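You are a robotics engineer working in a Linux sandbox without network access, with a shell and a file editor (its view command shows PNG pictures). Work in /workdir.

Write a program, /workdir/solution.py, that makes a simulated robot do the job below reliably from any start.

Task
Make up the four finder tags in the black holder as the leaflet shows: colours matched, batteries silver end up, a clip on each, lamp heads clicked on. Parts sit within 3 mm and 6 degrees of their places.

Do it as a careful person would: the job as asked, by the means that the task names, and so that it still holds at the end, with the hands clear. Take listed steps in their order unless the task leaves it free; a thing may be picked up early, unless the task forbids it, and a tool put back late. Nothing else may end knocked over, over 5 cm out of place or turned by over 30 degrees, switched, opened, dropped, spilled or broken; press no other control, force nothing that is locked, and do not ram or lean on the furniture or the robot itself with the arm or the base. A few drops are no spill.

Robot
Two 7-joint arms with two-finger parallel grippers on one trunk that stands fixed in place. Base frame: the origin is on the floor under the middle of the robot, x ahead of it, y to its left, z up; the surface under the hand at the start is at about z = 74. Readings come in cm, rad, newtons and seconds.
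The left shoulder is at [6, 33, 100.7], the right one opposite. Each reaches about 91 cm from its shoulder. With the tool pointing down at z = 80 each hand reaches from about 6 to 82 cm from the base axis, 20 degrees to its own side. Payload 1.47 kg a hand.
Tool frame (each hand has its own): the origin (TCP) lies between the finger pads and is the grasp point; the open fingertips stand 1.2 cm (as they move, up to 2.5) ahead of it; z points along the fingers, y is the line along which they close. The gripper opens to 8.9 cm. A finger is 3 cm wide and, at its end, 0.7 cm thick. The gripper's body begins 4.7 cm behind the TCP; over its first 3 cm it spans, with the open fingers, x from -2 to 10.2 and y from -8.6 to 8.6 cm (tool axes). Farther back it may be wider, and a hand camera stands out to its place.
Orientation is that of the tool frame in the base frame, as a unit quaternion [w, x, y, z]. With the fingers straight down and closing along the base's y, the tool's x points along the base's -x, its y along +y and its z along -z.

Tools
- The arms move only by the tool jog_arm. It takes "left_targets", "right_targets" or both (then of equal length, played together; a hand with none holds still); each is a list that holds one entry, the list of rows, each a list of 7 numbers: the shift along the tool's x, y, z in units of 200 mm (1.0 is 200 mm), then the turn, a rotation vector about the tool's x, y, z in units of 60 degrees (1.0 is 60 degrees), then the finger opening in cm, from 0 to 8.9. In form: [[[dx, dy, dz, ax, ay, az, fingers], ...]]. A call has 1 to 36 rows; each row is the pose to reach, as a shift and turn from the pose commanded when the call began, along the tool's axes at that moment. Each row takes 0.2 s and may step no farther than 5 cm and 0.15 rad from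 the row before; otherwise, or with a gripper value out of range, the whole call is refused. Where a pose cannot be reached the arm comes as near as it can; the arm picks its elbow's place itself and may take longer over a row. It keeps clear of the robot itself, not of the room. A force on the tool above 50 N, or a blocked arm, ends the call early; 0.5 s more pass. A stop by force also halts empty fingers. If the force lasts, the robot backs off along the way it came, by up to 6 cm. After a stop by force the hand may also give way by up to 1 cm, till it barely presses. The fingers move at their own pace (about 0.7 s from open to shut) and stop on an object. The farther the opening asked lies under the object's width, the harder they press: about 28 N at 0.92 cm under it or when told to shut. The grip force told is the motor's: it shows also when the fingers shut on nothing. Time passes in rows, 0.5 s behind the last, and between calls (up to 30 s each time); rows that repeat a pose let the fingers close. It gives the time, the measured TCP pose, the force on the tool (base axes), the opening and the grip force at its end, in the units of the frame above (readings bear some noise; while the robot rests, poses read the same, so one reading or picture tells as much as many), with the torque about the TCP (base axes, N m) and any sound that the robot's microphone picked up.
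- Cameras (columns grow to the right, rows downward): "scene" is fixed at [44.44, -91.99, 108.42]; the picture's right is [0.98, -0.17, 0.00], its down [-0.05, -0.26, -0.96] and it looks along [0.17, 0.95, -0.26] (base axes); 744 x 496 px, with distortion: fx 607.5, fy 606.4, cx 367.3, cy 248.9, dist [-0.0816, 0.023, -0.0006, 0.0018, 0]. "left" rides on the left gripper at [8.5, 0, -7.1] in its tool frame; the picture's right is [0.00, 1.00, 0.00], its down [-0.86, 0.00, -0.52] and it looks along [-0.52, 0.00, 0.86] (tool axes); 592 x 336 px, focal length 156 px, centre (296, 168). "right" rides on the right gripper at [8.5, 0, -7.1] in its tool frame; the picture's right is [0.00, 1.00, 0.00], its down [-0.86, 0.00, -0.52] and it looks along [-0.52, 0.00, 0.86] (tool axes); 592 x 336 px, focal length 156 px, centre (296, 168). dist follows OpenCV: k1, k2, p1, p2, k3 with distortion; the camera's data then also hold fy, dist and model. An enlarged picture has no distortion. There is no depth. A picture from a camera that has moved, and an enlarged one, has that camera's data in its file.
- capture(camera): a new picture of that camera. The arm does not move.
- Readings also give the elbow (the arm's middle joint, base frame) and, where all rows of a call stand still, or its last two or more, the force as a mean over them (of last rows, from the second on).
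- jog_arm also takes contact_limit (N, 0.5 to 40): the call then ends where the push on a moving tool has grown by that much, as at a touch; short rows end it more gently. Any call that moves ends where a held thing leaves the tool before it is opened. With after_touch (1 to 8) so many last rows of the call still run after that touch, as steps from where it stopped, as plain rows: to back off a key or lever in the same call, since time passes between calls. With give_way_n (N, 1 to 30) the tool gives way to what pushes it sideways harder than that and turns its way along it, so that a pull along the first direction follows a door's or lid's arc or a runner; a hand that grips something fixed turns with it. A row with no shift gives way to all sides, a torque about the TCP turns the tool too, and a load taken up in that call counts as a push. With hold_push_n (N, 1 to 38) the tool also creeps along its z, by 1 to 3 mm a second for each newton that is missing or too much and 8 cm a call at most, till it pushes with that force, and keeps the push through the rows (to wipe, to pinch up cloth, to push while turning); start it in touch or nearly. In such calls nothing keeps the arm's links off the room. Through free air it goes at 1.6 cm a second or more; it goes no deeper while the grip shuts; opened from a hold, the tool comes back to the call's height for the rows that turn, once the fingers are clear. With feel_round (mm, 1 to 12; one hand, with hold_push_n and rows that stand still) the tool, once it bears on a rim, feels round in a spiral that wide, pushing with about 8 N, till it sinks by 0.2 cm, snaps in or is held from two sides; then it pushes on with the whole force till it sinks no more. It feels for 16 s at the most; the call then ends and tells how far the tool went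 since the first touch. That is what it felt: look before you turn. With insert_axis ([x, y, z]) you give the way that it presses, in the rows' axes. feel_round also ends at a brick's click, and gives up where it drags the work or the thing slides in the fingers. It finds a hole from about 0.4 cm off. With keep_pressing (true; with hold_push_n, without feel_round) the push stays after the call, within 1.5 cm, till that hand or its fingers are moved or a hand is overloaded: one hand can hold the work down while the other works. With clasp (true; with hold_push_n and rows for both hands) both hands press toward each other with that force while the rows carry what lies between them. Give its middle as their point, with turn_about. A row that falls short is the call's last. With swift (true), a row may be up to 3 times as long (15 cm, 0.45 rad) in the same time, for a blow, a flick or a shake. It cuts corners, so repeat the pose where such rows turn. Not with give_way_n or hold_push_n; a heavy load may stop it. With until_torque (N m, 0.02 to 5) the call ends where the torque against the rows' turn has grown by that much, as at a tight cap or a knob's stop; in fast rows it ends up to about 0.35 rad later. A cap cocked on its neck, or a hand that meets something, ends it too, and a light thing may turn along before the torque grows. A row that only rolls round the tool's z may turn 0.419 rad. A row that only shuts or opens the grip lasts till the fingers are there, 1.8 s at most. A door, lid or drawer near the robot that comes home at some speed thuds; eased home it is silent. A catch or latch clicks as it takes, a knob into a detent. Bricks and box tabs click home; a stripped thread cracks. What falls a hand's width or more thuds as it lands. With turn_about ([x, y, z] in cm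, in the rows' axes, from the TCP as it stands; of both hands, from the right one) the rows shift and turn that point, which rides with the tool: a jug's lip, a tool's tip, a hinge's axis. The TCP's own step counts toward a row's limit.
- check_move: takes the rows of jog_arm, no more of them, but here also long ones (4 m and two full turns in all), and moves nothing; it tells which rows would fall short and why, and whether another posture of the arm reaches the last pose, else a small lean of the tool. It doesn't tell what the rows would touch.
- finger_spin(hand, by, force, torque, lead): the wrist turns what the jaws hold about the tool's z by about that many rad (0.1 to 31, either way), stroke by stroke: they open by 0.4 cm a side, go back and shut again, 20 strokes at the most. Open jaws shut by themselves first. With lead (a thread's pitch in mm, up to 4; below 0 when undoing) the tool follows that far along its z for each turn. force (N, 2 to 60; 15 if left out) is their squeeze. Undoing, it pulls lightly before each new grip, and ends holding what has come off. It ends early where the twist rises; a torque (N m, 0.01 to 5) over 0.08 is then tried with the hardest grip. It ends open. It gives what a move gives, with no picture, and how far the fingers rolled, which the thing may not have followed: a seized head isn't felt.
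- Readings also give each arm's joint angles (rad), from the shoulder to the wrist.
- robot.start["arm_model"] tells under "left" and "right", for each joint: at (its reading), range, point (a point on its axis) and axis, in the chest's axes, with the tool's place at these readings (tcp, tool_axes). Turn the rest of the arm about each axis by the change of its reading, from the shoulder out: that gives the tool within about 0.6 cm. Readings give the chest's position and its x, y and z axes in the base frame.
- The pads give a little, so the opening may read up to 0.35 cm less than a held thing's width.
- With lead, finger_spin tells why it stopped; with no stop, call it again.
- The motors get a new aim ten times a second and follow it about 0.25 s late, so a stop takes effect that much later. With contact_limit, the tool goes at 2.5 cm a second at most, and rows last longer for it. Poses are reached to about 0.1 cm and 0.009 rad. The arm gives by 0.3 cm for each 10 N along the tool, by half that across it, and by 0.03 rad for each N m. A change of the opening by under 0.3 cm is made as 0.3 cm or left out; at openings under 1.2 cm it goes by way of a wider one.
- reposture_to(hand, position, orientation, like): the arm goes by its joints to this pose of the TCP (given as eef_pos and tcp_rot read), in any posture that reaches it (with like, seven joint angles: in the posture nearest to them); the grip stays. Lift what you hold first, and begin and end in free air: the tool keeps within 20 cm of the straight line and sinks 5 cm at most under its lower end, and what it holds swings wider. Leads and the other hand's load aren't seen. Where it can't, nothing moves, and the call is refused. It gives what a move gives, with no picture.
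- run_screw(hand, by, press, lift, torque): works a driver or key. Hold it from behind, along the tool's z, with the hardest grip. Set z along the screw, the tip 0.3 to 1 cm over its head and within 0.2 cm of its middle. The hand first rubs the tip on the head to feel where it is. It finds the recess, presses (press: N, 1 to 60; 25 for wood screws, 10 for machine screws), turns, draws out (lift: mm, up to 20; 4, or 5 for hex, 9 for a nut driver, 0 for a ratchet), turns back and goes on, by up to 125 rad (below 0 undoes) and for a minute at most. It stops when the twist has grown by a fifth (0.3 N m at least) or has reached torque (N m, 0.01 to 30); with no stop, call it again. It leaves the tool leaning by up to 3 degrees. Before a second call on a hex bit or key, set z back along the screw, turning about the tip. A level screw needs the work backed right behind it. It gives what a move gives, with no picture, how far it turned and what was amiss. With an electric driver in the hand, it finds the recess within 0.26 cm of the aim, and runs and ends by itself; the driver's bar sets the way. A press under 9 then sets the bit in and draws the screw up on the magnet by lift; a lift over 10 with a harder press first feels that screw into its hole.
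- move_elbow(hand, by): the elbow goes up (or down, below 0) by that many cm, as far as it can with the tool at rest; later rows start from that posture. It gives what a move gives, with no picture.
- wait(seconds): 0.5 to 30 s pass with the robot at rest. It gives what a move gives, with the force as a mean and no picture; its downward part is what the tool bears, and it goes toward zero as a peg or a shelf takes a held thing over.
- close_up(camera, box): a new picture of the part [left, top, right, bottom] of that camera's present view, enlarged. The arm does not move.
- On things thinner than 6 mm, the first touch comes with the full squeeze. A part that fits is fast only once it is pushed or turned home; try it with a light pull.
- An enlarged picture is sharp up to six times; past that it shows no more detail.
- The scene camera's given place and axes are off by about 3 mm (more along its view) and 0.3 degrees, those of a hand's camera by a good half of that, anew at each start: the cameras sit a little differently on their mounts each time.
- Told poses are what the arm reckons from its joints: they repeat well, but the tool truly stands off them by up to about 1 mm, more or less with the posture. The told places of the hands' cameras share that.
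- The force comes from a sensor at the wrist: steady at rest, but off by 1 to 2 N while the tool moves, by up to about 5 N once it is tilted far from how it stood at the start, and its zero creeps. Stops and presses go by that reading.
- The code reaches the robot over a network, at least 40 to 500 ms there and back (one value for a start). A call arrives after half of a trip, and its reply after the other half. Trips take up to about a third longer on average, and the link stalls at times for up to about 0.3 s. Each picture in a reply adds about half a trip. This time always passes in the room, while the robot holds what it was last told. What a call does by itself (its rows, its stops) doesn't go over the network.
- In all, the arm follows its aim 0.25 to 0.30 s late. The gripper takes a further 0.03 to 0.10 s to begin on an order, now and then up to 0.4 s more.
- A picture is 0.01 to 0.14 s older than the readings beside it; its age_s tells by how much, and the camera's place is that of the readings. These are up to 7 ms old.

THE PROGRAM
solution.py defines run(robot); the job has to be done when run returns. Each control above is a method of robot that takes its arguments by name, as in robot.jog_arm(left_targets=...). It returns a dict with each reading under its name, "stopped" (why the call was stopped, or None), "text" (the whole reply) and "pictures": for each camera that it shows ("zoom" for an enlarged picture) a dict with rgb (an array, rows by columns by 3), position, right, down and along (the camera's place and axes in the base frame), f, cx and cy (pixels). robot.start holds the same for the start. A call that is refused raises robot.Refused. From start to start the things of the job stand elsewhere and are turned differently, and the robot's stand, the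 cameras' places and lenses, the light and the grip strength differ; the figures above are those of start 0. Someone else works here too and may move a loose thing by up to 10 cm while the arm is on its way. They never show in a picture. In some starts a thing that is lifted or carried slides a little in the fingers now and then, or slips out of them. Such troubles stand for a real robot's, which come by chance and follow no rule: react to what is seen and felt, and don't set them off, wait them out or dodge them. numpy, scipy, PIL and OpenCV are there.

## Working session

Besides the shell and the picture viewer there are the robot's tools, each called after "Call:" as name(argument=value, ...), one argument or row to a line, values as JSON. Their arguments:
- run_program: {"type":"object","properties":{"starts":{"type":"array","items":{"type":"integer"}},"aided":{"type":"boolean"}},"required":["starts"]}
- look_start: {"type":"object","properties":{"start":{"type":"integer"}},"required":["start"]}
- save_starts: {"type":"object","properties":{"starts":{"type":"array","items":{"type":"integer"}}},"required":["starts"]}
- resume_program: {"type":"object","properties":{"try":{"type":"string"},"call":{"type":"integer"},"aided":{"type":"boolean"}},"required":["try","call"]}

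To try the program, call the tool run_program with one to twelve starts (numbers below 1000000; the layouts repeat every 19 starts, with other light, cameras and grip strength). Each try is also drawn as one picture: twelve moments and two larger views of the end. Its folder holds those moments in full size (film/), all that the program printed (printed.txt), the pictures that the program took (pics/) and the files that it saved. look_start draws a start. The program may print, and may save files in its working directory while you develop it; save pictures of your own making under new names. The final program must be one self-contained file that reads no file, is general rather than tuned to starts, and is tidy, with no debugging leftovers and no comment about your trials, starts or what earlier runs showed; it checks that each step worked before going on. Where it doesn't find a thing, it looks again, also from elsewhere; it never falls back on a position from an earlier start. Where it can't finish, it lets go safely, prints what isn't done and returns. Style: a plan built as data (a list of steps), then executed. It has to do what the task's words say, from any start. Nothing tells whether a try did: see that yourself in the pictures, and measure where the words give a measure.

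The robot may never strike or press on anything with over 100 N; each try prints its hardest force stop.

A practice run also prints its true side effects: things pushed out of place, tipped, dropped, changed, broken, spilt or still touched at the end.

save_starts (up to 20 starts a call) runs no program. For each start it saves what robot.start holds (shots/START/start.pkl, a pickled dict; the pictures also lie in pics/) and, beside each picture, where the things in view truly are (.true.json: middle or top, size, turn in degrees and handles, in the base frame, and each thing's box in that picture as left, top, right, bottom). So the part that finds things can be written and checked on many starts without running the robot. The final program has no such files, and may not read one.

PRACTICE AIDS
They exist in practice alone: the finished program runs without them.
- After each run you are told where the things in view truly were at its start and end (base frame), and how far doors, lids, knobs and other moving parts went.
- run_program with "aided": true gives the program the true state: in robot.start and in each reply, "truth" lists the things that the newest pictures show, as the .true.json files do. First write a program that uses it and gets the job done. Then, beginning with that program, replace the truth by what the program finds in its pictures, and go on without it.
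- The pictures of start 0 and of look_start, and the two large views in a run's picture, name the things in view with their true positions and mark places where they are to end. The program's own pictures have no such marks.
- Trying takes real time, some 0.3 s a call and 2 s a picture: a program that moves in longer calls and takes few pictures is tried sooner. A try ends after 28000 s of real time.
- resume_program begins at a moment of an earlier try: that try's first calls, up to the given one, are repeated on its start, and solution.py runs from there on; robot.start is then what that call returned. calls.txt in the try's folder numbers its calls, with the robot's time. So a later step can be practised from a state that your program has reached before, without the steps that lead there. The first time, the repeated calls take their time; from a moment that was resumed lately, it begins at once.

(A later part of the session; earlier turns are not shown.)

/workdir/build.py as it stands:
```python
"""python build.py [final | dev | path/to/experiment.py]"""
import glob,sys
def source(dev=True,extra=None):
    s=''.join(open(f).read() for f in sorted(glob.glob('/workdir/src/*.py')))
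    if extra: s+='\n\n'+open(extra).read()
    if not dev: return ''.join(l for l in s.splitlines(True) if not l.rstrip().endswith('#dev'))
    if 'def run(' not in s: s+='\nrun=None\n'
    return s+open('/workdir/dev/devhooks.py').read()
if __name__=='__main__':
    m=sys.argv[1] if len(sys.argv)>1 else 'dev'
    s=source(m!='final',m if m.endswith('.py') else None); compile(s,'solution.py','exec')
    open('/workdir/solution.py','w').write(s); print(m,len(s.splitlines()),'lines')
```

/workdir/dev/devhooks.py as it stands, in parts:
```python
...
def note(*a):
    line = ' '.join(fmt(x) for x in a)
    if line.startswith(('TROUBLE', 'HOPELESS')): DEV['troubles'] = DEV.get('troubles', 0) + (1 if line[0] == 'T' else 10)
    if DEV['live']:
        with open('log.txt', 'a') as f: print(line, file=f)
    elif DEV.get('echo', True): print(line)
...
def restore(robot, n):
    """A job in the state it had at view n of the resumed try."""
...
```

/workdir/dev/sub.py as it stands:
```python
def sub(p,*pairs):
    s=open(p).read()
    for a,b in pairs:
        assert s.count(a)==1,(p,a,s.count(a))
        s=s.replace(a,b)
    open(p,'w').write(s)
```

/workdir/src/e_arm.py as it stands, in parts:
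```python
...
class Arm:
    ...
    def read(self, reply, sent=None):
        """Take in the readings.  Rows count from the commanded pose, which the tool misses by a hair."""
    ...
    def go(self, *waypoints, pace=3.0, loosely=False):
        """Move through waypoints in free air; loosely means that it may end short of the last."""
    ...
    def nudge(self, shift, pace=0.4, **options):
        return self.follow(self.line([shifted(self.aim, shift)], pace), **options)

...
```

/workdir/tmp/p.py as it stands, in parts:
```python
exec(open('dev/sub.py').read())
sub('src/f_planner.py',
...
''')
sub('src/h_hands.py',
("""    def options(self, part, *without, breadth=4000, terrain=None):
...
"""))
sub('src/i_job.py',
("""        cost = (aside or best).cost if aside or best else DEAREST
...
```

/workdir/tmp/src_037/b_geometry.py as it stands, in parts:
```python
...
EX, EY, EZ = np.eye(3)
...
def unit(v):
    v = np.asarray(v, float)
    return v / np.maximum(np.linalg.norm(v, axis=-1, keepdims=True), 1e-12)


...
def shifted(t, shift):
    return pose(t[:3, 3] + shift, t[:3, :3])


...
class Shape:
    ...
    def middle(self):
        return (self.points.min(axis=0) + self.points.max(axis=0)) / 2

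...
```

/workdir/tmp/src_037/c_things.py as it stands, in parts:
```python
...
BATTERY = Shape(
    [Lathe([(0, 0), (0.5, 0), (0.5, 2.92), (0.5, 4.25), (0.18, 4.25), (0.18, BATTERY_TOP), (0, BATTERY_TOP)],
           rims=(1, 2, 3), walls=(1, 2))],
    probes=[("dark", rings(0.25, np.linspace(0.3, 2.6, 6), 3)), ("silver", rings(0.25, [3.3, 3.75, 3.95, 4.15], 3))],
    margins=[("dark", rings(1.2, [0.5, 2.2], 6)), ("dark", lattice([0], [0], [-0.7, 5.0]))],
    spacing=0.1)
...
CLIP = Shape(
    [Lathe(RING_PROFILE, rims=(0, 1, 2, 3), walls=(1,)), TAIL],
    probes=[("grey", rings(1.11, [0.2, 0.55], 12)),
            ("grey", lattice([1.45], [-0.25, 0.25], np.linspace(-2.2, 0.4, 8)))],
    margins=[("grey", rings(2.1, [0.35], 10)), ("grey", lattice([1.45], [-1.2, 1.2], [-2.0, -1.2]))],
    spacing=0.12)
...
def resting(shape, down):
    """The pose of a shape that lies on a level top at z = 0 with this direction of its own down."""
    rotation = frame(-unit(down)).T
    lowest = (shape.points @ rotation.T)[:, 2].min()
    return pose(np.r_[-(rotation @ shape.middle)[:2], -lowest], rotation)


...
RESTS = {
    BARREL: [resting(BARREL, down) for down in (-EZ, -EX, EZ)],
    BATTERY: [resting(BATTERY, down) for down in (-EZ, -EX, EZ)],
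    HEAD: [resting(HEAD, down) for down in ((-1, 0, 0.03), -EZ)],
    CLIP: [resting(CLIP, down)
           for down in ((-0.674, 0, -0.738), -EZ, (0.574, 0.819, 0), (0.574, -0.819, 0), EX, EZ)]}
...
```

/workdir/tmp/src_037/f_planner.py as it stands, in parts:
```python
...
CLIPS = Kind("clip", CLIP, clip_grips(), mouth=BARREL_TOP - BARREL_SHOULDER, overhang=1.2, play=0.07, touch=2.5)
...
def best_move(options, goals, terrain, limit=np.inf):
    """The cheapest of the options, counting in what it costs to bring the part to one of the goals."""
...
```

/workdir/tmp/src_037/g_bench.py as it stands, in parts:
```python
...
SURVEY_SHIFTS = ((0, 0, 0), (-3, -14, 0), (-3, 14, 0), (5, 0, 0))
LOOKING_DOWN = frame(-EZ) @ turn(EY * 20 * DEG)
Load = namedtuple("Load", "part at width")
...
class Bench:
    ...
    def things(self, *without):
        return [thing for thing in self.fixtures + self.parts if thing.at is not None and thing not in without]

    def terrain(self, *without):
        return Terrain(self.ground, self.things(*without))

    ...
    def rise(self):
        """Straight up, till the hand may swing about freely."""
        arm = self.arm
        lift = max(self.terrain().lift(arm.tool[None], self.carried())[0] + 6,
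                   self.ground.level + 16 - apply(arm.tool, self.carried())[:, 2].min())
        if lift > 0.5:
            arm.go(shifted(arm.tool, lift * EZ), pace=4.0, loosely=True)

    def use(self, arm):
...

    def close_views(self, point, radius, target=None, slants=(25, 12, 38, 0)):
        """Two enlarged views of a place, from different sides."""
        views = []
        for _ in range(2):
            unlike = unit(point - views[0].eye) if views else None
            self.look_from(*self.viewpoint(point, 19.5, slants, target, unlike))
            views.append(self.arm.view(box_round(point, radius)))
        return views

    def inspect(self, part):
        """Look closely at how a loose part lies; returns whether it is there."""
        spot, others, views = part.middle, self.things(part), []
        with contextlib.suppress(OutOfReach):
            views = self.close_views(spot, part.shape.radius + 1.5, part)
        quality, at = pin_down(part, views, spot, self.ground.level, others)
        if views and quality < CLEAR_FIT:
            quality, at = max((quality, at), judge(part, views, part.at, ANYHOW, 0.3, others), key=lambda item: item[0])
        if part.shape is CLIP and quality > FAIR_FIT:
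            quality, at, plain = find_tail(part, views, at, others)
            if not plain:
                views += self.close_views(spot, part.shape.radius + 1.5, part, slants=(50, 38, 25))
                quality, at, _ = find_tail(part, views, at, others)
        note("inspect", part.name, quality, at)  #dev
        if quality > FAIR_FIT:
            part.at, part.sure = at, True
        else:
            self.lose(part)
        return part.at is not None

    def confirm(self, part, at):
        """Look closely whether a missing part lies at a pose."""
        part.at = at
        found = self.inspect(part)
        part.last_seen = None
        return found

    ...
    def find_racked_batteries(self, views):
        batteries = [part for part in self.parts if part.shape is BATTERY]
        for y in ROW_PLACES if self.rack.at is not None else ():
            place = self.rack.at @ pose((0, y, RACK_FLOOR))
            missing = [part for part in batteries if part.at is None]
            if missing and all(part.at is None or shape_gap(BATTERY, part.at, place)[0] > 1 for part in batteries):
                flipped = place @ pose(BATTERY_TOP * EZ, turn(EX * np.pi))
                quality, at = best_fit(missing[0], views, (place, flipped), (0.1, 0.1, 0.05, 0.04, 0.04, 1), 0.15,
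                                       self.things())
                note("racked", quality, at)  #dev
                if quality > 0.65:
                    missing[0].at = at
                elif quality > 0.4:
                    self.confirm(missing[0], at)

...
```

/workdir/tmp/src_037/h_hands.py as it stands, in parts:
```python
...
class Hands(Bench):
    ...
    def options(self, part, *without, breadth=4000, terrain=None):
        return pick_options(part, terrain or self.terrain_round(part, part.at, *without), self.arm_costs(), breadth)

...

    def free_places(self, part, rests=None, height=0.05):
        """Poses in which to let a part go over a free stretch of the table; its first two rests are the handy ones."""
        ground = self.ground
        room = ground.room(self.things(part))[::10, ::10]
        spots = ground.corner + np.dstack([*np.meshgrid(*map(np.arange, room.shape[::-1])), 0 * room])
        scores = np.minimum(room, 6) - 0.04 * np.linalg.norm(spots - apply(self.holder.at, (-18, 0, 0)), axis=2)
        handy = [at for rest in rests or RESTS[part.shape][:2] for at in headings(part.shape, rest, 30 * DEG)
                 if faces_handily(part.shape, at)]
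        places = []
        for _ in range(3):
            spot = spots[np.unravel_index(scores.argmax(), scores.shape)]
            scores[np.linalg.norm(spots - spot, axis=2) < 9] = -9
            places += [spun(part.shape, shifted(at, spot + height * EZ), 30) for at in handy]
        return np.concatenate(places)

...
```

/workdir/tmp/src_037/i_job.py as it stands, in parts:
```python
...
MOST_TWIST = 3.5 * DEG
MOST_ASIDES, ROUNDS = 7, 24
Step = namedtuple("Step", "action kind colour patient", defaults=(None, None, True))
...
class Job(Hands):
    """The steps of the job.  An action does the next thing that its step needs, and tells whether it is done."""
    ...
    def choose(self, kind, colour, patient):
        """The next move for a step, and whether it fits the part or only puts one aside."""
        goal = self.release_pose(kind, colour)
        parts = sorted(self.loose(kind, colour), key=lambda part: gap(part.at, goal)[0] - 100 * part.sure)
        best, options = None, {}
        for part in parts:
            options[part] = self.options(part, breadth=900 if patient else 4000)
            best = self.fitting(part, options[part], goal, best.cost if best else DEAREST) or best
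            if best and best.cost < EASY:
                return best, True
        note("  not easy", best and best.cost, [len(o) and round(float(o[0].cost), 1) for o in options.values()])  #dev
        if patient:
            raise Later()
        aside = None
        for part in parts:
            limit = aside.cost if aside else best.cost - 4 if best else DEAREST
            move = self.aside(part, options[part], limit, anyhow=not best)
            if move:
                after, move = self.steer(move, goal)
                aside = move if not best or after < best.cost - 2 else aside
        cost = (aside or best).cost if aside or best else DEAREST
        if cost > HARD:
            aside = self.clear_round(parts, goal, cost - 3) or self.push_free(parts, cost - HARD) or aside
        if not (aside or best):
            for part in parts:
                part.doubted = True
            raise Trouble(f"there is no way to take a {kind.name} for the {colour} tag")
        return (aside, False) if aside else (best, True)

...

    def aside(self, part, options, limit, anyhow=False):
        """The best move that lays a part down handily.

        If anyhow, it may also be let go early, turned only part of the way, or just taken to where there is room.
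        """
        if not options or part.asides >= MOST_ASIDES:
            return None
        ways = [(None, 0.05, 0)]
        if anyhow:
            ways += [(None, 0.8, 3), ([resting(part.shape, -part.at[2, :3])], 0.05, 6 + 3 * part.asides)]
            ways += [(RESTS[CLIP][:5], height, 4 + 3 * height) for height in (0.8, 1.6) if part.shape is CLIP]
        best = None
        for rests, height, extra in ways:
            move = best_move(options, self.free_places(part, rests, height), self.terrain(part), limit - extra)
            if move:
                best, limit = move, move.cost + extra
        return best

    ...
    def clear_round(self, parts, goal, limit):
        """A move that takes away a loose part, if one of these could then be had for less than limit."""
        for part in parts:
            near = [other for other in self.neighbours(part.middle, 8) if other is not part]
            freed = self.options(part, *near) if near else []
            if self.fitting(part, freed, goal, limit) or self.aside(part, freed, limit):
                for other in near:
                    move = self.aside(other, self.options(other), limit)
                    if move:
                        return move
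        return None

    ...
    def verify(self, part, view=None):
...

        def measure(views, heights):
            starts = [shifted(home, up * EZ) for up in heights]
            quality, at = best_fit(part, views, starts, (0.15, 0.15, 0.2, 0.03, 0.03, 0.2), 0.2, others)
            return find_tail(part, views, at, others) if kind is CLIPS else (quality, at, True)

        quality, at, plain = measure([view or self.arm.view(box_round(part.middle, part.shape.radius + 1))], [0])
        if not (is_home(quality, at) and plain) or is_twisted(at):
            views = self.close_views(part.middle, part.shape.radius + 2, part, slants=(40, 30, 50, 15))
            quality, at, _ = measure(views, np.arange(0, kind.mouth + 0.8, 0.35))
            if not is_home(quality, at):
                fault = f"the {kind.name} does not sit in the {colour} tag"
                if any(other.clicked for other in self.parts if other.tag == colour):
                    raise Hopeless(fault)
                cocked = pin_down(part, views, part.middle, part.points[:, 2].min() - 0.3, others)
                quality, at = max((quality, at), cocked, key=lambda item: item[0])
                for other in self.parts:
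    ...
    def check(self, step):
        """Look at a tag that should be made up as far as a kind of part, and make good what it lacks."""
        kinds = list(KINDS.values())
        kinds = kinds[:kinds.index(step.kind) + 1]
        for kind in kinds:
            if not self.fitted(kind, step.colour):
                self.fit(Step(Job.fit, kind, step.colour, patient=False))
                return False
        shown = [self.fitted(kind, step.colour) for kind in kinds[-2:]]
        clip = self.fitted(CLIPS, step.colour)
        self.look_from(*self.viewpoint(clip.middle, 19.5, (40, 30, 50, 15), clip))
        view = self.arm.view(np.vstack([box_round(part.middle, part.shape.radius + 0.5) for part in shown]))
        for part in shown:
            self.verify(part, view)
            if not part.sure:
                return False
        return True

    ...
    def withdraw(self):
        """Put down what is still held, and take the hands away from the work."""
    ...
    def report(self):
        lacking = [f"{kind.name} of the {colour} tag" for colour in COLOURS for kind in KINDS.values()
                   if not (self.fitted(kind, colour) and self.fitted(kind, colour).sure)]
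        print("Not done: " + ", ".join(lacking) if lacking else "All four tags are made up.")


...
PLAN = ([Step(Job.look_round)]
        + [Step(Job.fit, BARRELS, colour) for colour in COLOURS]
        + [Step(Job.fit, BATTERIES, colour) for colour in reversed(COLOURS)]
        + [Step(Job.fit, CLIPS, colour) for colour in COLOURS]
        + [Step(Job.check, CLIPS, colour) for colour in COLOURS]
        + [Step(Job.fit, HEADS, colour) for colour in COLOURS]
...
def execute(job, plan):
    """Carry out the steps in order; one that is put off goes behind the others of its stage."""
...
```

```bash
cd /workdir && grep -n '#39[6-9] \|#4[0-3][0-9] \|MOVE\|TROUBLE\|inspect\|swing' runs/038_start107/log.txt | awk -F: '$1>640 && $1<760' | cut -c1-250
```

```text
643:   #397 jog r 3  t 788.200 [36.74, 16.51, 78.44] w 2.580 g 16.800 F [-0.2, 0.0, -0.7] q [2.1, 1.21, -0.93, 1.68, -0.46, 0.92, 2.22]  
644:   #398 jog r 8 {'contact_limit': 4} t 790.600 [36.73, 16.5, 77.3] w 2.580 g 16.400 F [-0.4, 0.3, -0.6] q [2.09, 1.23, -0.92, 1.66, -0.45, 0.92, 2.23]  
645:   #399 jog r 2  t 792.100 [36.73, 16.52, 77.31] w 3.670 g 0.000 F [-0.3, 0.3, -0.7] q [2.09, 1.23, -0.92, 1.66, -0.45, 0.92, 2.23]  
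646:   #400 jog r 6  t 793.700 [36.73, 16.53, 80.51] w 3.670 g 0.100 F [-0.3, 0.2, -0.9] q [2.12, 1.17, -0.95, 1.7, -0.47, 0.93, 2.19]  right hand out of reach, approached as far as the arm can: row 4 (row 4: the arm would meet the robot's body; shor
647:   #401 jog r 5  t 795.400 [36.74, 16.52, 80.49] w 3.670 g 0.100 F [-0.1, 0.4, -0.9] q [2.12, 1.17, -0.95, 1.7, -0.47, 0.93, 2.19]  right hand out of reach, approached as far as the arm can: row 1 (row 1: the arm would meet the robot's body; shor
648:   #402 rep r 0  t 798.100 [36.15, 15.95, 93.86] w 3.670 g 0.000 F [-0.4, 0.3, -0.2] q [0.91, 0.53, 0.02, 1.4, 0.23, 1.4, 0.86]  
649:   #403 jog r 3  t 799.700 [36.08, 15.9, 88.86] w 3.670 g 0.100 F [-0.5, 0.5, -0.2] q [0.92, 0.56, 0.02, 1.48, 0.23, 1.29, 0.85]  
651:   #405 jog r 8  t 803.200 [28.49, 15.88, 84.99] w 3.670 g 0.100 F [-0.6, 0.3, -0.5] q [1.35, 0.31, -0.12, 2.05, -0.46, 0.72, 1.57]  
653:inspect clip 0.000 None
655:   #407 jog r 5  t 806.500 [27.64, 8.94, 95.68] w 3.670 g 0.000 F [-0.6, 0.4, -0.6] q [1.24, -0.02, -0.09, 2.12, -0.16, 1.0, 1.23]  
657:   #409 jog r 5  t 809.300 [27.67, 22.93, 95.67] w 3.670 g 0.100 F [-0.7, 0.0, -0.1] q [1.32, 0.42, -0.09, 1.54, -0.11, 1.15, 1.28]  
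663:   #411 jog r 6  t 818.800 [30.04, 13.35, 88.52] w 3.670 g 0.100 F [-0.7, 0.4, -0.1] q [1.03, 0.38, -0.04, 1.78, 0.29, 1.17, 0.86]  
665:   #413 jog r 8  t 822.300 [22.4, 13.42, 84.67] w 3.670 g 0.100 F [-0.7, 0.1, -0.5] q [1.42, 0.21, -0.08, 2.2, -0.5, 0.72, 1.72]  
668:inspect clip 0.770 [31.26 13.77 75.22]z[-0.926 0.379 -0.000]x[0.310 0.757 -0.575]
670:MOVE blue clip right aside 6.467 [30.45 14.25 77.00]z[0.286 -0.118 -0.951]x[-0.880 0.360 -0.309] lean 72.000 0.900 spin 55.000
671:   #415 jog r 22  t 836.400 [29.21, 14.09, 82.15] w 3.670 g 0.100 F [-0.5, 0.1, -0.6] q [1.07, 0.39, 0.16, 2.0, -0.53, 0.83, -0.74]  
672:   #416 jog r 5  t 838.300 [30.52, 14.18, 81.47] w 3.670 g 0.000 F [-0.7, 0.2, -0.1] q [0.99, 0.43, 0.22, 1.96, -0.55, 0.84, -1.17]  
676:   #419 jog r 2  t 840.500 [30.69, 14.09, 81.04] w 3.670 g 0.200 F [-0.8, 0.2, -0.1] q [0.99, 0.44, 0.21, 1.96, -0.56, 0.84, -1.16]  
677:   #420 jog r 11 {'contact_limit': 6} t 843.600 [30.65, 14.08, 77.01] w 3.670 g 0.100 F [-0.3, 0.3, 0.1] q [1.01, 0.52, 0.19, 1.96, -0.61, 0.77, -1.1]  
680:   #422 jog r 2  t 846.300 [30.65, 14.09, 77.04] w 2.550 g 16.000 F [-0.3, 0.1, -0.2] q [1.01, 0.52, 0.19, 1.96, -0.61, 0.77, -1.1]  
683:   #424 jog r 23  t 854.200 [32.79, 14.98, 78.64] w 2.550 g 16.100 F [-0.2, 0.3, -0.2] q [1.33, 0.62, -0.08, 1.79, -0.68, 1.0, 0.03]  right hand out of reach, approached as far as the arm can: row 12 (row 12: the arm would meet the other arm; sho
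684:  fell short; swing
685:   #425 jog r 5  t 855.400 [32.78, 14.98, 78.64] w 2.550 g 15.700 F [-0.5, 0.2, -0.2] q [1.33, 0.62, -0.08, 1.79, -0.68, 1.0, 0.03]  right hand out of reach, approached as far as the arm can: row 1 (row 1: the arm would meet the other arm; short 
686:  swing refused
687:  swing refused
688:  swing refused
689:   #429 jog r 22  t 857.700 [32.78, 14.98, 78.64] w 2.550 g 16.000 F [-0.4, 0.2, -0.4] q [1.33, 0.62, -0.08, 1.79, -0.68, 1.0, 0.03]  right hand out of reach, approached as far as the arm can: row 1 (row 1: the arm would meet the other arm; short
690:TROUBLE the right arm fell short 
691:   #430 jog r 2  t 858.900 [32.78, 14.98, 78.64] w 2.550 g 16.000 F [-0.3, 0.0, -0.3] q [1.33, 0.62, -0.08, 1.79, -0.68, 1.0, 0.03]  
692:   #431 jog r 8  t 860.000 [32.78, 14.98, 78.64] w 2.550 g 16.000 F [-0.3, 0.0, -0.3] q [1.33, 0.62, -0.08, 1.79, -0.68, 1.0, 0.03]  right hand out of reach, approached as far as the arm can: row 1 (row 1: the arm would meet the other arm; short 
693:   #432 jog r 22  t 861.300 [32.78, 14.98, 78.65] w 2.550 g 15.800 F [-0.3, -0.1, -0.4] q [1.33, 0.62, -0.08, 1.79, -0.68, 1.0, 0.03]  right hand out of reach, approached as far as the arm can: row 1 (row 1: the arm would meet the other arm; shor
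694:  fell short; swing
695:   #433 jog r 5  t 862.500 [32.78, 14.98, 78.64] w 2.550 g 15.900 F [-0.5, -0.2, -0.4] q [1.33, 0.62, -0.08, 1.79, -0.68, 1.0, 0.03]  right hand out of reach, approached as far as the arm can: row 1 (row 1: the arm would meet the other arm; short
696:  swing refused
697:  swing refused
698:  swing refused
699:   #437 jog r 22  t 864.600 [32.78, 14.98, 78.64] w 2.550 g 16.200 F [-0.3, 0.1, -0.6] q [1.33, 0.62, -0.08, 1.79, -0.68, 1.0, 0.03]  right hand out of reach, approached as far as the arm can: row 1 (row 1: the arm would meet the other arm; short
700:TROUBLE the right arm fell short 
701:   #438 jog r 2  t 865.900 [32.78, 14.98, 78.64] w 2.550 g 16.300 F [-0.5, 0.0, -0.2] q [1.33, 0.62, -0.08, 1.79, -0.68, 1.0, 0.03]  
702:   #439 jog r 8  t 867.000 [32.78, 14.98, 78.64] w 2.550 g 16.500 F [-0.2, 0.0, -0.3] q [1.33, 0.62, -0.08, 1.79, -0.68, 1.0, 0.03]  right hand out of reach, approached as far as the arm can: row 1 (row 1: the arm would meet the other arm; short 
704:  fell short; swing
706:  swing refused
707:  swing refused
708:  swing refused
710:TROUBLE the right arm fell short 
714:  fell short; swing
716:  swing refused
717:  swing refused
718:  swing refused
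720:TROUBLE the right arm fell short 
724:  fell short; swing
726:  swing refused
727:  swing refused
728:  swing refused
730:TROUBLE the right arm fell short 
735:  fell short; swing
737:  swing refused
738:  swing refused
739:  swing refused
```

```bash
cd /workdir && python - <<'E'
exec(open('dev/sub.py').read())
sub('src/g_bench.py',
('''        """Straight up, till the hand may swing about freely."""
''','''        """Straight up, till the hand may swing about freely; an arm that is hemmed in draws aside for it."""
'''),
('''        if lift > 0.5:
            arm.go(shifted(arm.tool, lift * EZ), pace=4.0, loosely=True)
''','''        height = arm.tool[2, 3] + lift
        if lift > 0.5:
            arm.go(shifted(arm.tool, lift * EZ), pace=4.0, loosely=True)
        if arm.tool[2, 3] < height - 5:
            note("  hemmed in", height - arm.tool[2, 3])  #dev
            open_air = 48 * EX + 25 * arm.outward
            arm.nudge(7 * unit((open_air - arm.tool[:3, 3]) * (1, 1, 0)) + 3 * EZ, 0.5, contact_limit=4)
            arm.go(shifted(arm.tool, (height - arm.tool[2, 3]) * EZ), pace=4.0, loosely=True)
'''))
sub('src/h_hands.py',
('''    def free_places(self, part, rests=None, height=0.05):
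        """Poses in which to let a part go over a free stretch of the table; its first two rests are the handy ones."""
''','''    def free_places(self, part, rests=None, height=0.05, shun=None):
        """Poses in which to let a part go over a free stretch of the table, well away from the part to shun.

        A part's first two rests are the handy ones.
        """
'''),
('''        handy = [at for''','''        if shun:
            scores -= 4 * (np.linalg.norm((spots - shun.middle)[..., :2], axis=2) < 12)
        handy = [at for'''))
sub('src/i_job.py',
('MOST_ASIDES, ROUNDS = 7, 24','MOST_ASIDES, ROUNDS = 10, 30'),
('''                aside = move if not best or after < best.cost - 2 else aside
''','''                aside = move if not best or after < best.cost - 2 - part.asides else aside
'''),
('''    def aside(self, part, options, limit, anyhow=False):''','''    def aside(self, part, options, limit, anyhow=False, shun=None):'''),
('''        ways = [(None, 0.05, 0)]
        if anyhow:
            ways += [(None, 0.8, 3), ([resting(part.shape, -part.at[2, :3])], 0.05, 6 + 3 * part.asides)]
            ways += [(RESTS[CLIP][:5], height, 4 + 3 * height) for height in (0.8, 1.6) if part.shape is CLIP]
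        best = None
        for rests, height, extra in ways:
            move = best_move(options, self.free_places(part, rests, height), self.terrain(part), limit - extra)
''','''        ways = [(None, 0.05, 0)]
        if anyhow:
            ways += [(None, 0.8, 3)]
            ways += [(RESTS[CLIP][:5], height, 4 + 3 * height) for height in (0.8, 1.6) if part.shape is CLIP]
            if np.linalg.norm(self.free_places(part)[:, :2, 3] - part.middle[:2], axis=1).min() > 4:
                ways += [([resting(part.shape, -part.at[2, :3])], 0.05, 6 + 3 * part.asides)]
        best = None
        for rests, height, extra in ways:
            move = best_move(options, self.free_places(part, rests, height, shun), self.terrain(part), limit - extra)
'''),
('''                    move = self.aside(other, self.options(other), limit)
''','''                    move = self.aside(other, self.options(other), limit, shun=part)
'''))
sub('src/g_bench.py',
('''                elif quality > 0.4:
                    self.confirm(missing[0], at)''','''                elif quality > 0.48:
                    self.confirm(missing[0], at)'''))
E
grep -h -A12 'racked 0.[45]' runs/03[0-8]*/log.txt | grep 'racked 0.[45]\|inspect' | cut -c1-110; grep -h 'inspect battery' runs/0[23]*/log.txt | cut -c1-100 | sort | awk '{print}' | head -60
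```

```text
racked 0.598 [51.06 13.04 78.86]z[0.005 -0.011 -1.000]x[1.000 -0.015 0.005]
racked 0.400 [51.01 7.962 74.42]z[-0.007 -0.003 1.000]x[1.000 -0.000 0.007]
inspect battery 0.477 [49.63 7.000 76.70]z[0.474 0.018 0.880]x[-0.881 -0.007 0.474]
racked 0.496 [50.93 7.856 78.81]z[-0.011 0.023 -1.000]x[0.997 -0.075 -0.012]
racked 0.475 [50.99 7.919 78.81]z[0.004 -0.001 -1.000]x[1.000 -0.020 0.004]
racked 0.461 [50.96 7.856 78.81]z[0.006 0.015 -1.000]x[1.000 0.026 0.007]
racked 0.412 [51.03 7.902 78.81]z[-0.008 0.006 -1.000]x[1.000 0.012 -0.008]
racked 0.437 [50.95 7.924 74.42]z[0.006 0.017 1.000]x[1.000 -0.012 -0.005]
racked 0.469 [61.05 23.04 74.46]z[0.001 0.004 1.000]x[1.000 -0.003 -0.001]
inspect battery 0.210 [61.77 23.15 74.23]z[-0.164 -0.039 0.986]x[0.986 -0.007 0.164]
racked 0.446 [61.01 17.85 74.46]z[0.002 0.002 1.000]x[1.000 -0.003 -0.002]
inspect battery 0.253 [61.48 18.01 74.16]z[-0.101 -0.055 0.993]x[0.995 -0.005 0.101]
racked 0.485 [60.94 12.77 78.86]z[0.014 -0.007 -1.000]x[1.000 -0.004 0.014]
inspect battery 0.230 [61.06 12.54 78.39]z[0.116 0.065 -0.991]x[0.993 -0.007 0.115]
racked 0.417 [51.11 18.31 74.47]z[-0.015 -0.004 1.000]x[1.000 -0.006 0.015]
inspect battery 0.705 [51.03 18.38 74.55]z[0.002 -0.017 1.000]x[0.169 0.985 0.017]
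inspect battery 0.000 None
inspect battery 0.000 None
inspect battery 0.000 None
inspect battery 0.000 None
inspect battery 0.000 None
inspect battery 0.000 None
inspect battery 0.176 [61.51 17.89 75.34]z[-0.210 0.016 0.978]x[0.978 0.001 0.210]
inspect battery 0.210 [61.77 23.15 74.23]z[-0.164 -0.039 0.986]x[0.986 -0.007 0.164]
inspect battery 0.217 [41.59 -15.75 80.14]z[0.225 -0.103 -0.969]x[0.752 -0.614 0.240]
inspect battery 0.230 [61.06 12.54 78.39]z[0.116 0.065 -0.991]x[0.993 -0.007 0.115]
inspect battery 0.253 [61.48 18.01 74.16]z[-0.101 -0.055 0.993]x[0.995 -0.005 0.101]
inspect battery 0.271 [42.91 -13.76 74.41]z[0.002 1.000 0.000]x[-0.000 -0.000 1.000]
inspect battery 0.305 [42.97 -24.64 73.68]z[0.098 0.968 0.230]x[-0.019 -0.229 0.973]
inspect battery 0.411 [60.73 47.77 74.36]z[0.012 -1.000 -0.009]x[0.000 -0.009 1.000]
inspect battery 0.415 [57.70 -10.88 78.34]z[-0.184 -0.358 -0.915]x[-0.453 -0.795 0.403]
inspect battery 0.429 [53.53 7.001 76.64]z[-0.505 0.000 0.863]x[0.863 0.003 0.505]
inspect battery 0.453 [49.25 7.084 76.66]z[0.552 -0.023 0.834]x[-0.810 -0.253 0.529]
inspect battery 0.457 [61.34 5.616 74.09]z[0.140 0.948 0.284]x[-0.039 -0.281 0.959]
inspect battery 0.463 [61.33 -13.39 74.10]z[0.122 -0.961 0.247]x[-0.029 0.245 0.969]
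inspect battery 0.465 [49.63 7.071 76.40]z[0.463 -0.011 0.886]x[-0.886 0.002 0.463]
inspect battery 0.471 [49.49 6.918 76.52]z[0.500 0.022 0.866]x[-0.866 -0.006 0.500]
inspect battery 0.477 [49.63 7.000 76.70]z[0.474 0.018 0.880]x[-0.881 -0.007 0.474]
inspect battery 0.504 [49.74 6.983 76.72]z[0.451 0.005 0.893]x[-0.893 -0.005 0.451]
inspect battery 0.513 [62.16 9.449 78.21]z[-0.017 0.011 -1.000]x[1.000 -0.000 -0.017]
inspect battery 0.521 [53.08 1.229 75.94]z[-0.294 0.062 0.954]x[0.900 -0.319 0.298]
inspect battery 0.522 [52.84 28.87 74.10]z[-0.220 0.004 0.975]x[0.923 0.324 0.207]
inspect battery 0.533 [53.11 1.262 75.92]z[-0.297 0.055 0.953]x[0.900 -0.317 0.299]
inspect battery 0.558 [52.52 28.93 74.06]z[-0.146 -0.014 0.989]x[0.932 0.333 0.143]
inspect battery 0.561 [47.59 -6.162 75.92]z[0.001 -0.000 1.000]x[1.000 -0.003 -0.001]
inspect battery 0.579 [51.35 -6.538 74.07]z[-0.134 -0.014 0.991]x[0.934 0.333 0.131]
inspect battery 0.667 [51.34 22.97 74.50]z[-0.003 0.020 1.000]x[0.996 -0.091 0.005]
inspect battery 0.686 [51.79 1.481 75.79]z[-0.001 -0.001 1.000]x[1.000 0.002 0.001]
inspect battery 0.705 [51.03 18.38 74.55]z[0.002 -0.017 1.000]x[0.169 0.985 0.017]
inspect battery 0.712 [51.53 11.14 75.92]z[0.000 0.001 1.000]x[0.494 -0.869 0.001]
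inspect battery 0.718 [51.23 12.66 75.93]z[-0.156 0.979 0.131]x[0.023 -0.129 0.991]
inspect battery 0.721 [51.14 2.716 74.47]z[0.001 0.017 1.000]x[1.000 -0.002 -0.001]
inspect battery 0.751 [30.00 -0.943 74.53]z[-0.646 0.763 0.008]x[0.005 -0.006 1.000]
inspect battery 0.774 [37.09 11.22 74.38]z[0.499 0.867 0.003]x[-0.001 -0.002 1.000]
inspect battery 0.850 [41.11 11.99 74.52]z[0.865 -0.502 -0.019]x[0.016 -0.010 1.000]
inspect battery 0.855 [36.43 12.16 74.45]z[0.868 0.496 -0.010]x[0.009 0.005 1.000]
inspect battery 0.857 [36.61 14.19 74.45]z[0.856 -0.516 -0.013]x[0.011 -0.007 1.000]
inspect battery 0.864 [48.19 7.061 74.47]z[0.863 -0.504 -0.006]x[0.005 -0.003 1.000]
inspect battery 0.865 [48.18 6.909 74.49]z[0.865 -0.501 -0.014]x[0.012 -0.007 1.000]
inspect battery 0.866 [48.17 7.012 74.47]z[0.863 -0.505 -0.013]x[0.011 -0.006 1.000]
```

```bash
cd /workdir && python - <<'E'
exec(open('dev/sub.py').read())
sub('src/g_bench.py',
('elif quality > 0.48:','elif quality > 0.4:'),
('''LOOKING_DOWN = frame''','''STEEP, SLANTING = (25, 12, 38, 0), (40, 30, 50, 15)
LOOKING_DOWN = frame'''),
('''    def close_views(self, point, radius, target=None, slants=(25, 12, 38, 0)):''','''    def close_views(self, point, radius, target, slants):'''),
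('''        """Look closely at how a loose part lies; returns whether it is there."""
        spot, others, views = part.middle, self.things(part), []
        with contextlib.suppress(OutOfReach):
            views = self.close_views(spot, part.shape.radius + 1.5, part)
''','''        """Look closely at how a loose part lies, at a standing battery from the side; returns whether it is there."""
        spot, others, views = part.middle, self.things(part), []
        standing = part.shape is BATTERY and abs(part.at[2, 2]) > 0.8
        with contextlib.suppress(OutOfReach):
            views = self.close_views(spot, part.shape.radius + 1.5, part, SLANTING if standing else STEEP)
'''),
('part, slants=(50, 38, 25))','part, (50, 38, 25))'))
sub('src/i_job.py',
('part, slants=(40, 30, 50, 15))','part, SLANTING)'),
('19.5, (40, 30, 50, 15), clip)','19.5, SLANTING, clip)'))
E
grep -n 'close_views' src/*.py; (timeout 560 python dev/t19.py c 100 3 $(cat tmp/R1) > tmp/c_new.txt 2>&1 &) ; timeout 560 python dev/t19.py h 100 2 $(cat tmp/R1) > tmp/h_new.txt 2>&1; cut -c1-260 tmp/c_new.txt tmp/h_new.txt
```

```text
src/g_bench.py:174:    def close_views(self, point, radius, target, slants):
src/g_bench.py:188:            views = self.close_views(spot, part.shape.radius + 1.5, part, SLANTING if standing else STEEP)
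src/g_bench.py:195:                views += self.close_views(spot, part.shape.radius + 1.5, part, (50, 38, 25))
src/i_job.py:172:            views = self.close_views(part.middle, part.shape.radius + 2, part, SLANTING)
ok   start136 100 x57 DROP red [-19.0, 10.0] z[0.0, 0.0] | fit red l 0.5 a12 | aside clip r 4.8 a42 ->[-19, 20] [0.0, 0.7, 0.7] 24s 
ok   start137 100 x62 DROP yellow [-5.0, -4.0] z[0.0, 0.0] | fit yellow r 3.2 a-3 6s 
ok   start138 100 x57 DROP yellow [8.0, -15.0] z[0.0, 0.0] | aside clip r 4.3 a180 ->[-19, 9] [0.0, 0.0, -1.0] | aside clip r 8.1 a149 ->[-19, 9] [1.0, -0.0, 0.0] | aside clip r 4.9 a57 ->[-19, 9] [0.6, -0.3, 0.7] | fit blue l 3.5 a42 123s 
ok   start139 100 x57 DROP green [-10.0, 2.0] z[0.0, 0.0] | fit green r 0.5 a26 9s 
ok   start140 100 x72 aside clip r 11.2 a45 ->[-22, -11] [0.6, 0.3, 0.7] | DROP blue [-22.0, -14.0] z[0.2, -1.0] | aside clip r 6.6 a57 ->[-19, 11] [0.6, -0.3, 0.7] | fit blue r 3.5 a42 34s 
ok   start141 100 x62 DROP blue [-6.0, -1.0] z[-1.0, -0.3] | aside clip l 6.6 a57 ->[-18, 0] [0.3, 0.6, 0.7] | fit blue l 3.1 a42 18s 
ok   start142 100 x62 DROP red [-6.0, 3.0] z[-0.7, 0.0] | fit yellow r 6.8 a0 | aside blue lamp head l 5.1 a90 ->[-19, 18] [0.9, -0.5, -0.0] | fit green l 4.0 a42 | aside clip r 10.5 a45 ->[-18, 0] [0.6, 0.3, 0.7] 52s 
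ok   start143 100 x62 aside clip l 7.2 a87 ->[-20, -9] [0.5, -0.9, -0.0] | aside clip l 4.1 a180 ->[-19, 17] [0.5, -0.9, 0.0] | DROP blue [-16.0, 18.0] z[-0.2, -1.0] | aside clip r 4.0 a180 ->[-20, -9] [0.5, -0.9, 0.0] | fit blue r 9.2 a57 54s 
ok   start144 100 x57 aside clip r 6.3 a-45 ->[-22, 14] [0.3, -0.6, 0.7] | DROP blue [-22.0, 3.0] z[0.0, 0.0] | fit blue l 0.3 a12 26s 
ok   start136 101 x57 aside clip r 4.8 a42 ->[-19, 20] [0.0, 0.7, 0.7] | DROP blue [-7.0, 4.0] z[-0.5, -0.5] | fit blue l 8.1 a42 19s 
ok   start137 101 x62 DROP red [7.0, -0.0] z[-0.3, 0.9] | aside clip r 4.1 a180 ->[-18, 0] [0.5, 0.9, 0.0] | aside clip r 6.6 a57 ->[-19, 18] [-0.0, -0.7, 0.7] | fit blue l 3.5 a42 32s 
ok   start136 100 x57 DROP red [-26.0, -5.0] z[-0.3, -0.9] | fit red l 4.3 a80 | aside blue lamp head r 2.0 a90 ->[-18, 0] [0.9, 0.5, -0.0] 29s 
ok   start137 100 x62 DROP yellow [-6.0, -11.0] z[-0.4, -0.9] | aside yellow lamp head r 9.2 a0 ->[-21, -9] [0.5, -0.9, -0.0] | fit yellow r 4.1 a70 | fit green r 6.0 a80 | aside blue lamp head r 2.6 a90 ->[-20, -9] [0.9, 0.5, -0.0] 29s 
ok   start138 100 x57 DROP green [-15.0, 0.0] z[-1.0, 0.2] | fit green r 4.1 a59 | aside red lamp head r 2.1 a90 ->[-19, 9] [0.5, 0.9, -0.0] 26s 
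ok   start139 100 x57 aside red lamp head r 6.4 a0 ->[-18, 0] [0.5, -0.9, -0.0] | DROP red [-7.0, 5.0] z[0.2, -1.0] | aside red lamp head r 6.2 a0 ->[-18, 0] [0.5, -0.9, -0.0] | fit red r 3.8 a80 | fit green l 7.7 a80 25s 
ok   start140 100 x72 aside yellow lamp head r 2.8 a100 ->[-18, 0] [0.9, 0.5, -0.0] | aside green lamp head r 6.4 a0 ->[-20, -9] [0.5, -0.9, -0.0] | DROP green [-16.0, -11.0] z[-0.7, -0.7] | fit green l 4.5 a59 24s 
ok   start141 100 x62 aside red lamp head l 7.0 a0 ->[-19, 9] [0.5, -0.9, -0.0] | aside blue lamp head r 1.9 a90 ->[-20, -9] [0.9, 0.5, -0.0] | DROP blue [-8.0, 1.0] z[0.3, -1.0] | aside blue lamp head r 4.7 a90 ->[-20, -9] [0.9, 0.5, -0.0] | fit blue r 4.0 a5
ok   start142 100 x62 DROP red [-25.0, -10.0] z[0.1, -1.0] | fit red l 4.0 a70 | aside blue lamp head l 4.6 a90 ->[-19, 9] [0.9, -0.5, -0.0] 16s 
ok   start143 100 x62 aside yellow lamp head l 1.4 a90 ->[-19, 9] [0.9, -0.5, -0.0] | DROP blue [9.0, -18.0] z[1.0, -0.2] | aside blue lamp head r 1.3 a90 ->[-20, -9] [0.9, 0.5, -0.0] | fit blue r 4.0 a59 31s 
ok   start144 100 x57 aside red lamp head r 1.8 a90 ->[-22, 14] [0.5, 0.9, -0.0] | aside yellow lamp head r 1.7 a90 ->[-19, 9] [0.5, 0.9, -0.0] | aside green lamp head r 2.7 a90 ->[-19, 9] [0.5, 0.9, -0.0] | DROP green [-21.0, 1.0] z[0.6, 0.8] | fit green r 4.
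ok   start136 101 x57 aside blue lamp head r 2.0 a90 ->[-18, 0] [0.9, 0.5, -0.0] | DROP blue [-6.0, -6.0] z[0.7, 0.7] | aside blue lamp head l 8.3 a-90 ->[-20, -9] [0.5, 0.9, -0.0] | fit blue l 3.9 a80 16s 
ok   start137 101 x62 DROP red [-25.0, -5.0] z[-1.0, -0.0] | fit red l 4.0 a70 | fit green r 6.5 a80 | aside blue lamp head r 2.6 a90 ->[-20, -9] [0.9, 0.5, -0.0] 17s 
ok   start138 101 x57 DROP green [-25.0, -11.0] z[0.2, 1.0] | fit green r 4.0 a70 | aside red lamp head r 2.1 a90 ->[-19, 9] [0.5, 0.9, -0.0] 21s 
ok   start139 101 x57 aside red lamp head r 6.4 a0 ->[-18, 0] [0.5, -0.9, -0.0] | DROP green [-9.0, 0.0] z[0.4, 0.9] | fit green l 5.2 a80 18s 
ok   start140 101 x72 aside yellow lamp head r 2.8 a100 ->[-18, 0] [0.9, 0.5, -0.0] | DROP yellow [-16.0, -5.0] z[1.0, -0.1] | fit yellow r 3.7 a80 | aside green lamp head r 6.4 a0 ->[-20, -9] [0.5, -0.9, -0.0] 24s 
ok   start141 101 x62 DROP yellow [7.0, -22.0] z[-0.6, -0.8] | fit yellow r 4.0 a80 | aside red lamp head l 7.0 a0 ->[-19, 9] [0.5, -0.9, -0.0] | aside blue lamp head r 1.9 a90 ->[-20, -9] [0.9, 0.5, -0.0] 34s 
ok   start142 101 x62 DROP yellow [-4.0, -20.0] z[0.8, -0.7] | fit yellow r 3.9 a80 | aside blue lamp head l 4.6 a90 ->[-19, 9] [0.9, -0.5, -0.0] 18s 
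ok   start143 101 x62 aside yellow lamp head l 1.4 a90 ->[-19, 9] [0.9, -0.5, -0.0] | DROP yellow [-14.0, 3.0] z[-0.9, -0.4] | fit yellow l 4.1 a59 15s 
ok   start144 101 x57 aside red lamp head r 1.8 a90 ->[-22, 14] [0.5, 0.9, -0.0] | aside yellow lamp head r 1.7 a90 ->[-19, 9] [0.5, 0.9, -0.0] | aside green lamp head r 2.7 a90 ->[-19, 9] [0.5, 0.9, -0.0] | DROP green [-20.0, 9.0] z[-0.1, -1.0] | fit green l 
```

```bash
cd /workdir && grep -l RESUME dev/*.py; cat $(grep -l RESUME dev/exp*.py | tail -1); sed -n 678,684p runs/038_start107/log.txt | cut -c1-160; sed -n 420,427p runs/038_start107/calls.txt | cut -c1-150; cat tmp/c_new.txt | tail -n +12 | cut -c1-250
```

```text
dev/devhooks.py
dev/exp_cock.py
dev/exp_peck.py
dev/exp_push.py
dev/exp_twist.py
dev/t11.py
RESUME='031_start114'
def run(robot):
    job=restore(robot,180)
    for c,a in (('red',7),('green',-5),('blue',14)):
        clip=job.fitted(CLIPS,c); clip.at=clip.at@pose(rotation=turn(EZ*a*DEG)); job.straighten(clip)
    try: execute(job,PLAN[-4:])
    finally: job.withdraw(); job.report()
   view 159 f 626
track clip 0.804 236.374 [0.013 0.040 0.015] 1.122
   #422 jog r 2  t 846.300 [30.65, 14.09, 77.04] w 2.550 g 16.000 F [-0.3, 0.1, -0.2] q [1.01, 0.52, 0.19, 1.96, -0.61, 0.77, -1.1]  
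   view 160 f 649
load clip 0.806 173.912 [-0.119 0.154 -0.370] [-14.71 0.536 5.242] true-est(tool) [0.201 -0.107 -0.013] tilt 90 vs 89.4
   #424 jog r 23  t 854.200 [32.79, 14.98, 78.64] w 2.550 g 16.100 F [-0.2, 0.3, -0.2] q [1.33, 0.62, -0.08, 1.79, -0.68, 1.0, 0.03]  right hand out of reach, a
  fell short; swing
420 843.6 s jog_arm
421 844.0 s close_up
422 846.3 s jog_arm
423 846.6 s close_up
424 854.2 s jog_arm
425 855.4 s jog_arm
426 857.7 s jog_arm
427 858.9 s jog_arm
ok   start138 101 x57 DROP yellow [6.0, -12.0] z[0.0, 0.0] | aside clip r 4.6 a180 ->[-19, 9] [0.0, 0.0, -1.0] | aside clip r 8.1 a149 ->[-19, 9] [1.0, -0.0, 0.0] | aside clip r 4.9 a57 ->[-19, 9] [0.6, -0.3, 0.7] | fit blue l 3.5 a42 66s 
```

```bash
cd /workdir && cat > dev/exp_stuck.py <<'E'
RESUME='038_start107'
def run(robot):
    job=restore(robot,160)
    try: execute(job,[Step(Job.fit,CLIPS,'blue',False)]+PLAN[-12:])
    finally: job.withdraw(); job.report()
E
python build.py dev/exp_stuck.py
```

```text
dev/exp_stuck.py 2591 lines
```

Call:
resume_program(
  try="038_start107",
  call=424,
  aided=true,
)

```text
start 107: the program ran to its end; ended at 1275 s after 199 calls; force stops 0; side effects: none; picture: runs/039_start107/film.png
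truly, at the start (base frame, cm): tag barrel middle [42.1, 25.8, 77.2], turned 83.0 degrees; battery middle [46.1, 13.3, 76.7], turned -90.0 degrees; parcel clip middle [49.8, -9.5, 74.4], turned -109.0 degrees; tag barrel middle [41.5, -5.3, 77.2], turned -7.0 degrees; battery middle [46.1, 8.1, 76.7], turned -90.0 degrees; parcel clip middle [39.2, -33.8, 74.4], turned -88.0 degrees; tag barrel middle [50.3, -14.7, 77.2], turned 122.0 degrees; battery middle [46.1, 2.9, 76.7], turned -90.0 degrees; parcel clip middle [51.7, -28.0, 74.4], turned 143.0 degrees; tag barrel middle [41.7, 20.3, 77.2], turned 59.0 degrees; battery middle [46.1, -2.3, 76.7], turned -90.0 degrees; parcel clip middle [58.2, -29.6, 74.4], turned -5.0 degrees; lamp head middle [34.3, -19.6, 75.3], turned -129.0 degrees; lamp head middle [33.6, -25.9, 75.3], turned 93.0 degrees; lamp head middle [34.0, 0.7, 75.3], turned -40.0 degrees; lamp head middle [39.7, -13.5, 75.3], turned 154.0 degrees
truly, at the end (base frame, cm): tag barrel middle [57.1, 0.3, 77.8], turned 83.0 degrees; parcel clip middle [57.0, 0.3, 78.7], turned -89.0 degrees; tag barrel middle [57.1, -5.9, 77.8], turned -7.0 degrees; parcel clip middle [57.0, -18.3, 78.7], turned -91.0 degrees; tag barrel middle [57.1, -12.1, 77.8], turned 123.0 degrees; parcel clip middle [57.0, -12.2, 78.7], turned -91.0 degrees; tag barrel middle [57.1, -18.3, 77.8], turned -155.0 degrees; battery middle [57.1, -18.3, 79.6], turned -113.0 degrees; parcel clip middle [57.0, -5.9, 78.7], turned -89.0 degrees; lamp head middle [57.1, 0.3, 82.5], turned -151.0 degrees; lamp head middle [57.1, -5.9, 82.5], turned -149.0 degrees; lamp head middle [57.1, -12.1, 82.5], turned -150.0 degrees; lamp head middle [57.1, -18.3, 82.5], turned -165.0 degrees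; white plug middle [33.6, 38.0, 74.5], turned -180.0 degrees; yellow plug middle [41.8, 42.7, 74.6], turned -180.0 degrees; red plug middle [50.0, 41.8, 74.6], turned -180.0 degrees
All four tags are made up.
```

```bash
cd /workdir && grep -n 'hemmed\|MOVE\|TROUBLE\|inspect\|swing\|meet' runs/039_start107/log.txt | cut -c1-250 | head -30; head -14 runs/039_start107/log.txt | cut -c1-200; python build.py dev/exp_drop.py
```

```text
2:   #2 jog r 8  t 856.800 [32.81, 14.97, 78.64] w 2.550 g 16.000 F [-0.4, -0.1, -0.3] q [1.33, 0.62, -0.08, 1.79, -0.68, 1.0, 0.03]  right hand out of reach, approached as far as the arm can: row 1 (row 1: the arm would meet the other arm; short by 
3:   #3 jog r 24  t 858.300 [32.8, 14.97, 78.63] w 2.550 g 16.200 F [-0.6, -0.1, -0.2] q [1.33, 0.62, -0.08, 1.79, -0.68, 1.0, 0.03]  right hand out of reach, approached as far as the arm can: row 1 (row 1: the arm would meet the other arm; short by 
4:  fell short; swing
5:   #4 jog r 5  t 859.500 [32.8, 14.97, 78.64] w 2.550 g 15.700 F [-0.4, -0.1, -0.3] q [1.33, 0.62, -0.08, 1.79, -0.68, 1.0, 0.03]  right hand out of reach, approached as far as the arm can: row 1 (row 1: the arm would meet the other arm; short by 3
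6:  hemmed in 14.823
24:inspect clip 0.850 [34.59 -6.571 74.75]z[-0.052 0.676 0.735]x[0.055 -0.733 0.678]
25:MOVE blue clip left fit 4.283 [34.56 -6.307 76.89]z[0.002 -0.013 -1.000]x[-0.076 0.997 -0.013] lean 42.000 0.900 spin 0.000
91:MOVE red red lamp head left fit 3.953 [33.79 -20.21 77.17]z[0.129 0.157 -0.979]x[-0.623 -0.755 -0.203] lean 80.000 0.900 spin 0.000
135:MOVE yellow yellow lamp head left fit 4.401 [33.45 -25.28 77.07]z[0.019 -0.372 -0.928]x[-0.047 0.927 -0.373] lean 70.000 0.900 spin 0.000
185:MOVE green green lamp head left fit 3.784 [34.63 0.125 77.13]z[-0.157 0.134 -0.978]x[0.745 -0.635 -0.207] lean 80.000 0.900 spin 0.000
221:  fell short; swing
235:MOVE blue blue lamp head left fit 4.141 [38.93 -13.14 77.16]z[0.183 -0.090 -0.979]x[-0.878 0.433 -0.204] lean 80.000 0.900 spin 0.000
   #1 jog r 2  t 855.700 [32.81, 14.97, 78.63] w 2.550 g 15.600 F [-0.2, 0.2, -0.2] q [1.33, 0.62, -0.08, 1.79, -0.68, 1.0, 0.03]  
   #2 jog r 8  t 856.800 [32.81, 14.97, 78.64] w 2.550 g 16.000 F [-0.4, -0.1, -0.3] q [1.33, 0.62, -0.08, 1.79, -0.68, 1.0, 0.03]  right hand out of reach, approached as far as the arm can: row 1 (ro
   #3 jog r 24  t 858.300 [32.8, 14.97, 78.63] w 2.550 g 16.200 F [-0.6, -0.1, -0.2] q [1.33, 0.62, -0.08, 1.79, -0.68, 1.0, 0.03]  right hand out of reach, approached as far as the arm can: row 1 (ro
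  fell short; swing
   #4 jog r 5  t 859.500 [32.8, 14.97, 78.64] w 2.550 g 15.700 F [-0.4, -0.1, -0.3] q [1.33, 0.62, -0.08, 1.79, -0.68, 1.0, 0.03]  right hand out of reach, approached as far as the arm can: row 1 (row
  hemmed in 14.823
   #5 jog r 16 {'contact_limit': 4} t 863.600 [35.24, 8.36, 81.67] w 2.550 g 16.100 F [-0.2, -0.1, -0.4] q [1.27, 0.41, -0.1, 2.03, -0.74, 0.93, 0.0]  
   #6 jog r 4  t 865.300 [35.14, 8.4, 93.51] w 2.550 g 16.100 F [-0.4, 0.0, 0.0] q [1.26, 0.21, -0.06, 1.95, -0.65, 1.16, -0.17]  
   #7 rep r 0  t 869.600 [34.2, -5.39, 98.49] w 2.550 g 15.900 F [0.2, -0.4, -0.1] q [1.25, 0.35, 0.0, 1.86, -0.79, 1.93, 2.51]  
   #8 jog r 9  t 872.400 [34.11, -5.41, 79.8] w 2.550 g 16.000 F [0.3, -0.4, -0.3] q [1.23, 0.73, 0.0, 1.85, -0.75, 1.66, 2.76]  
   view 0 f 585
load clip 0.877 177.478 [-0.134 0.153 -0.359] [-12.91 0.565 4.601] true-est(tool) [0.020 -0.006 0.008] tilt 0 vs 0.4
   #10 jog r 4  t 879.600 [34.14, -5.82, 78.52] w 2.550 g 16.200 F [0.4, -0.3, -0.5] q [1.26, 0.65, 0.02, 2.05, -0.92, 1.51, 2.78]  
   #11 jog r 9 {'contact_limit': 4} t 882.300 [34.14, -5.83, 77.3] w 2.550 g 15.700 F [0.1, -0.8, -0.2] q [1.26, 0.69, 0.02, 2.03, -0.92, 1.5, 2.79]  
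dev/exp_drop.py 2609 lines
```

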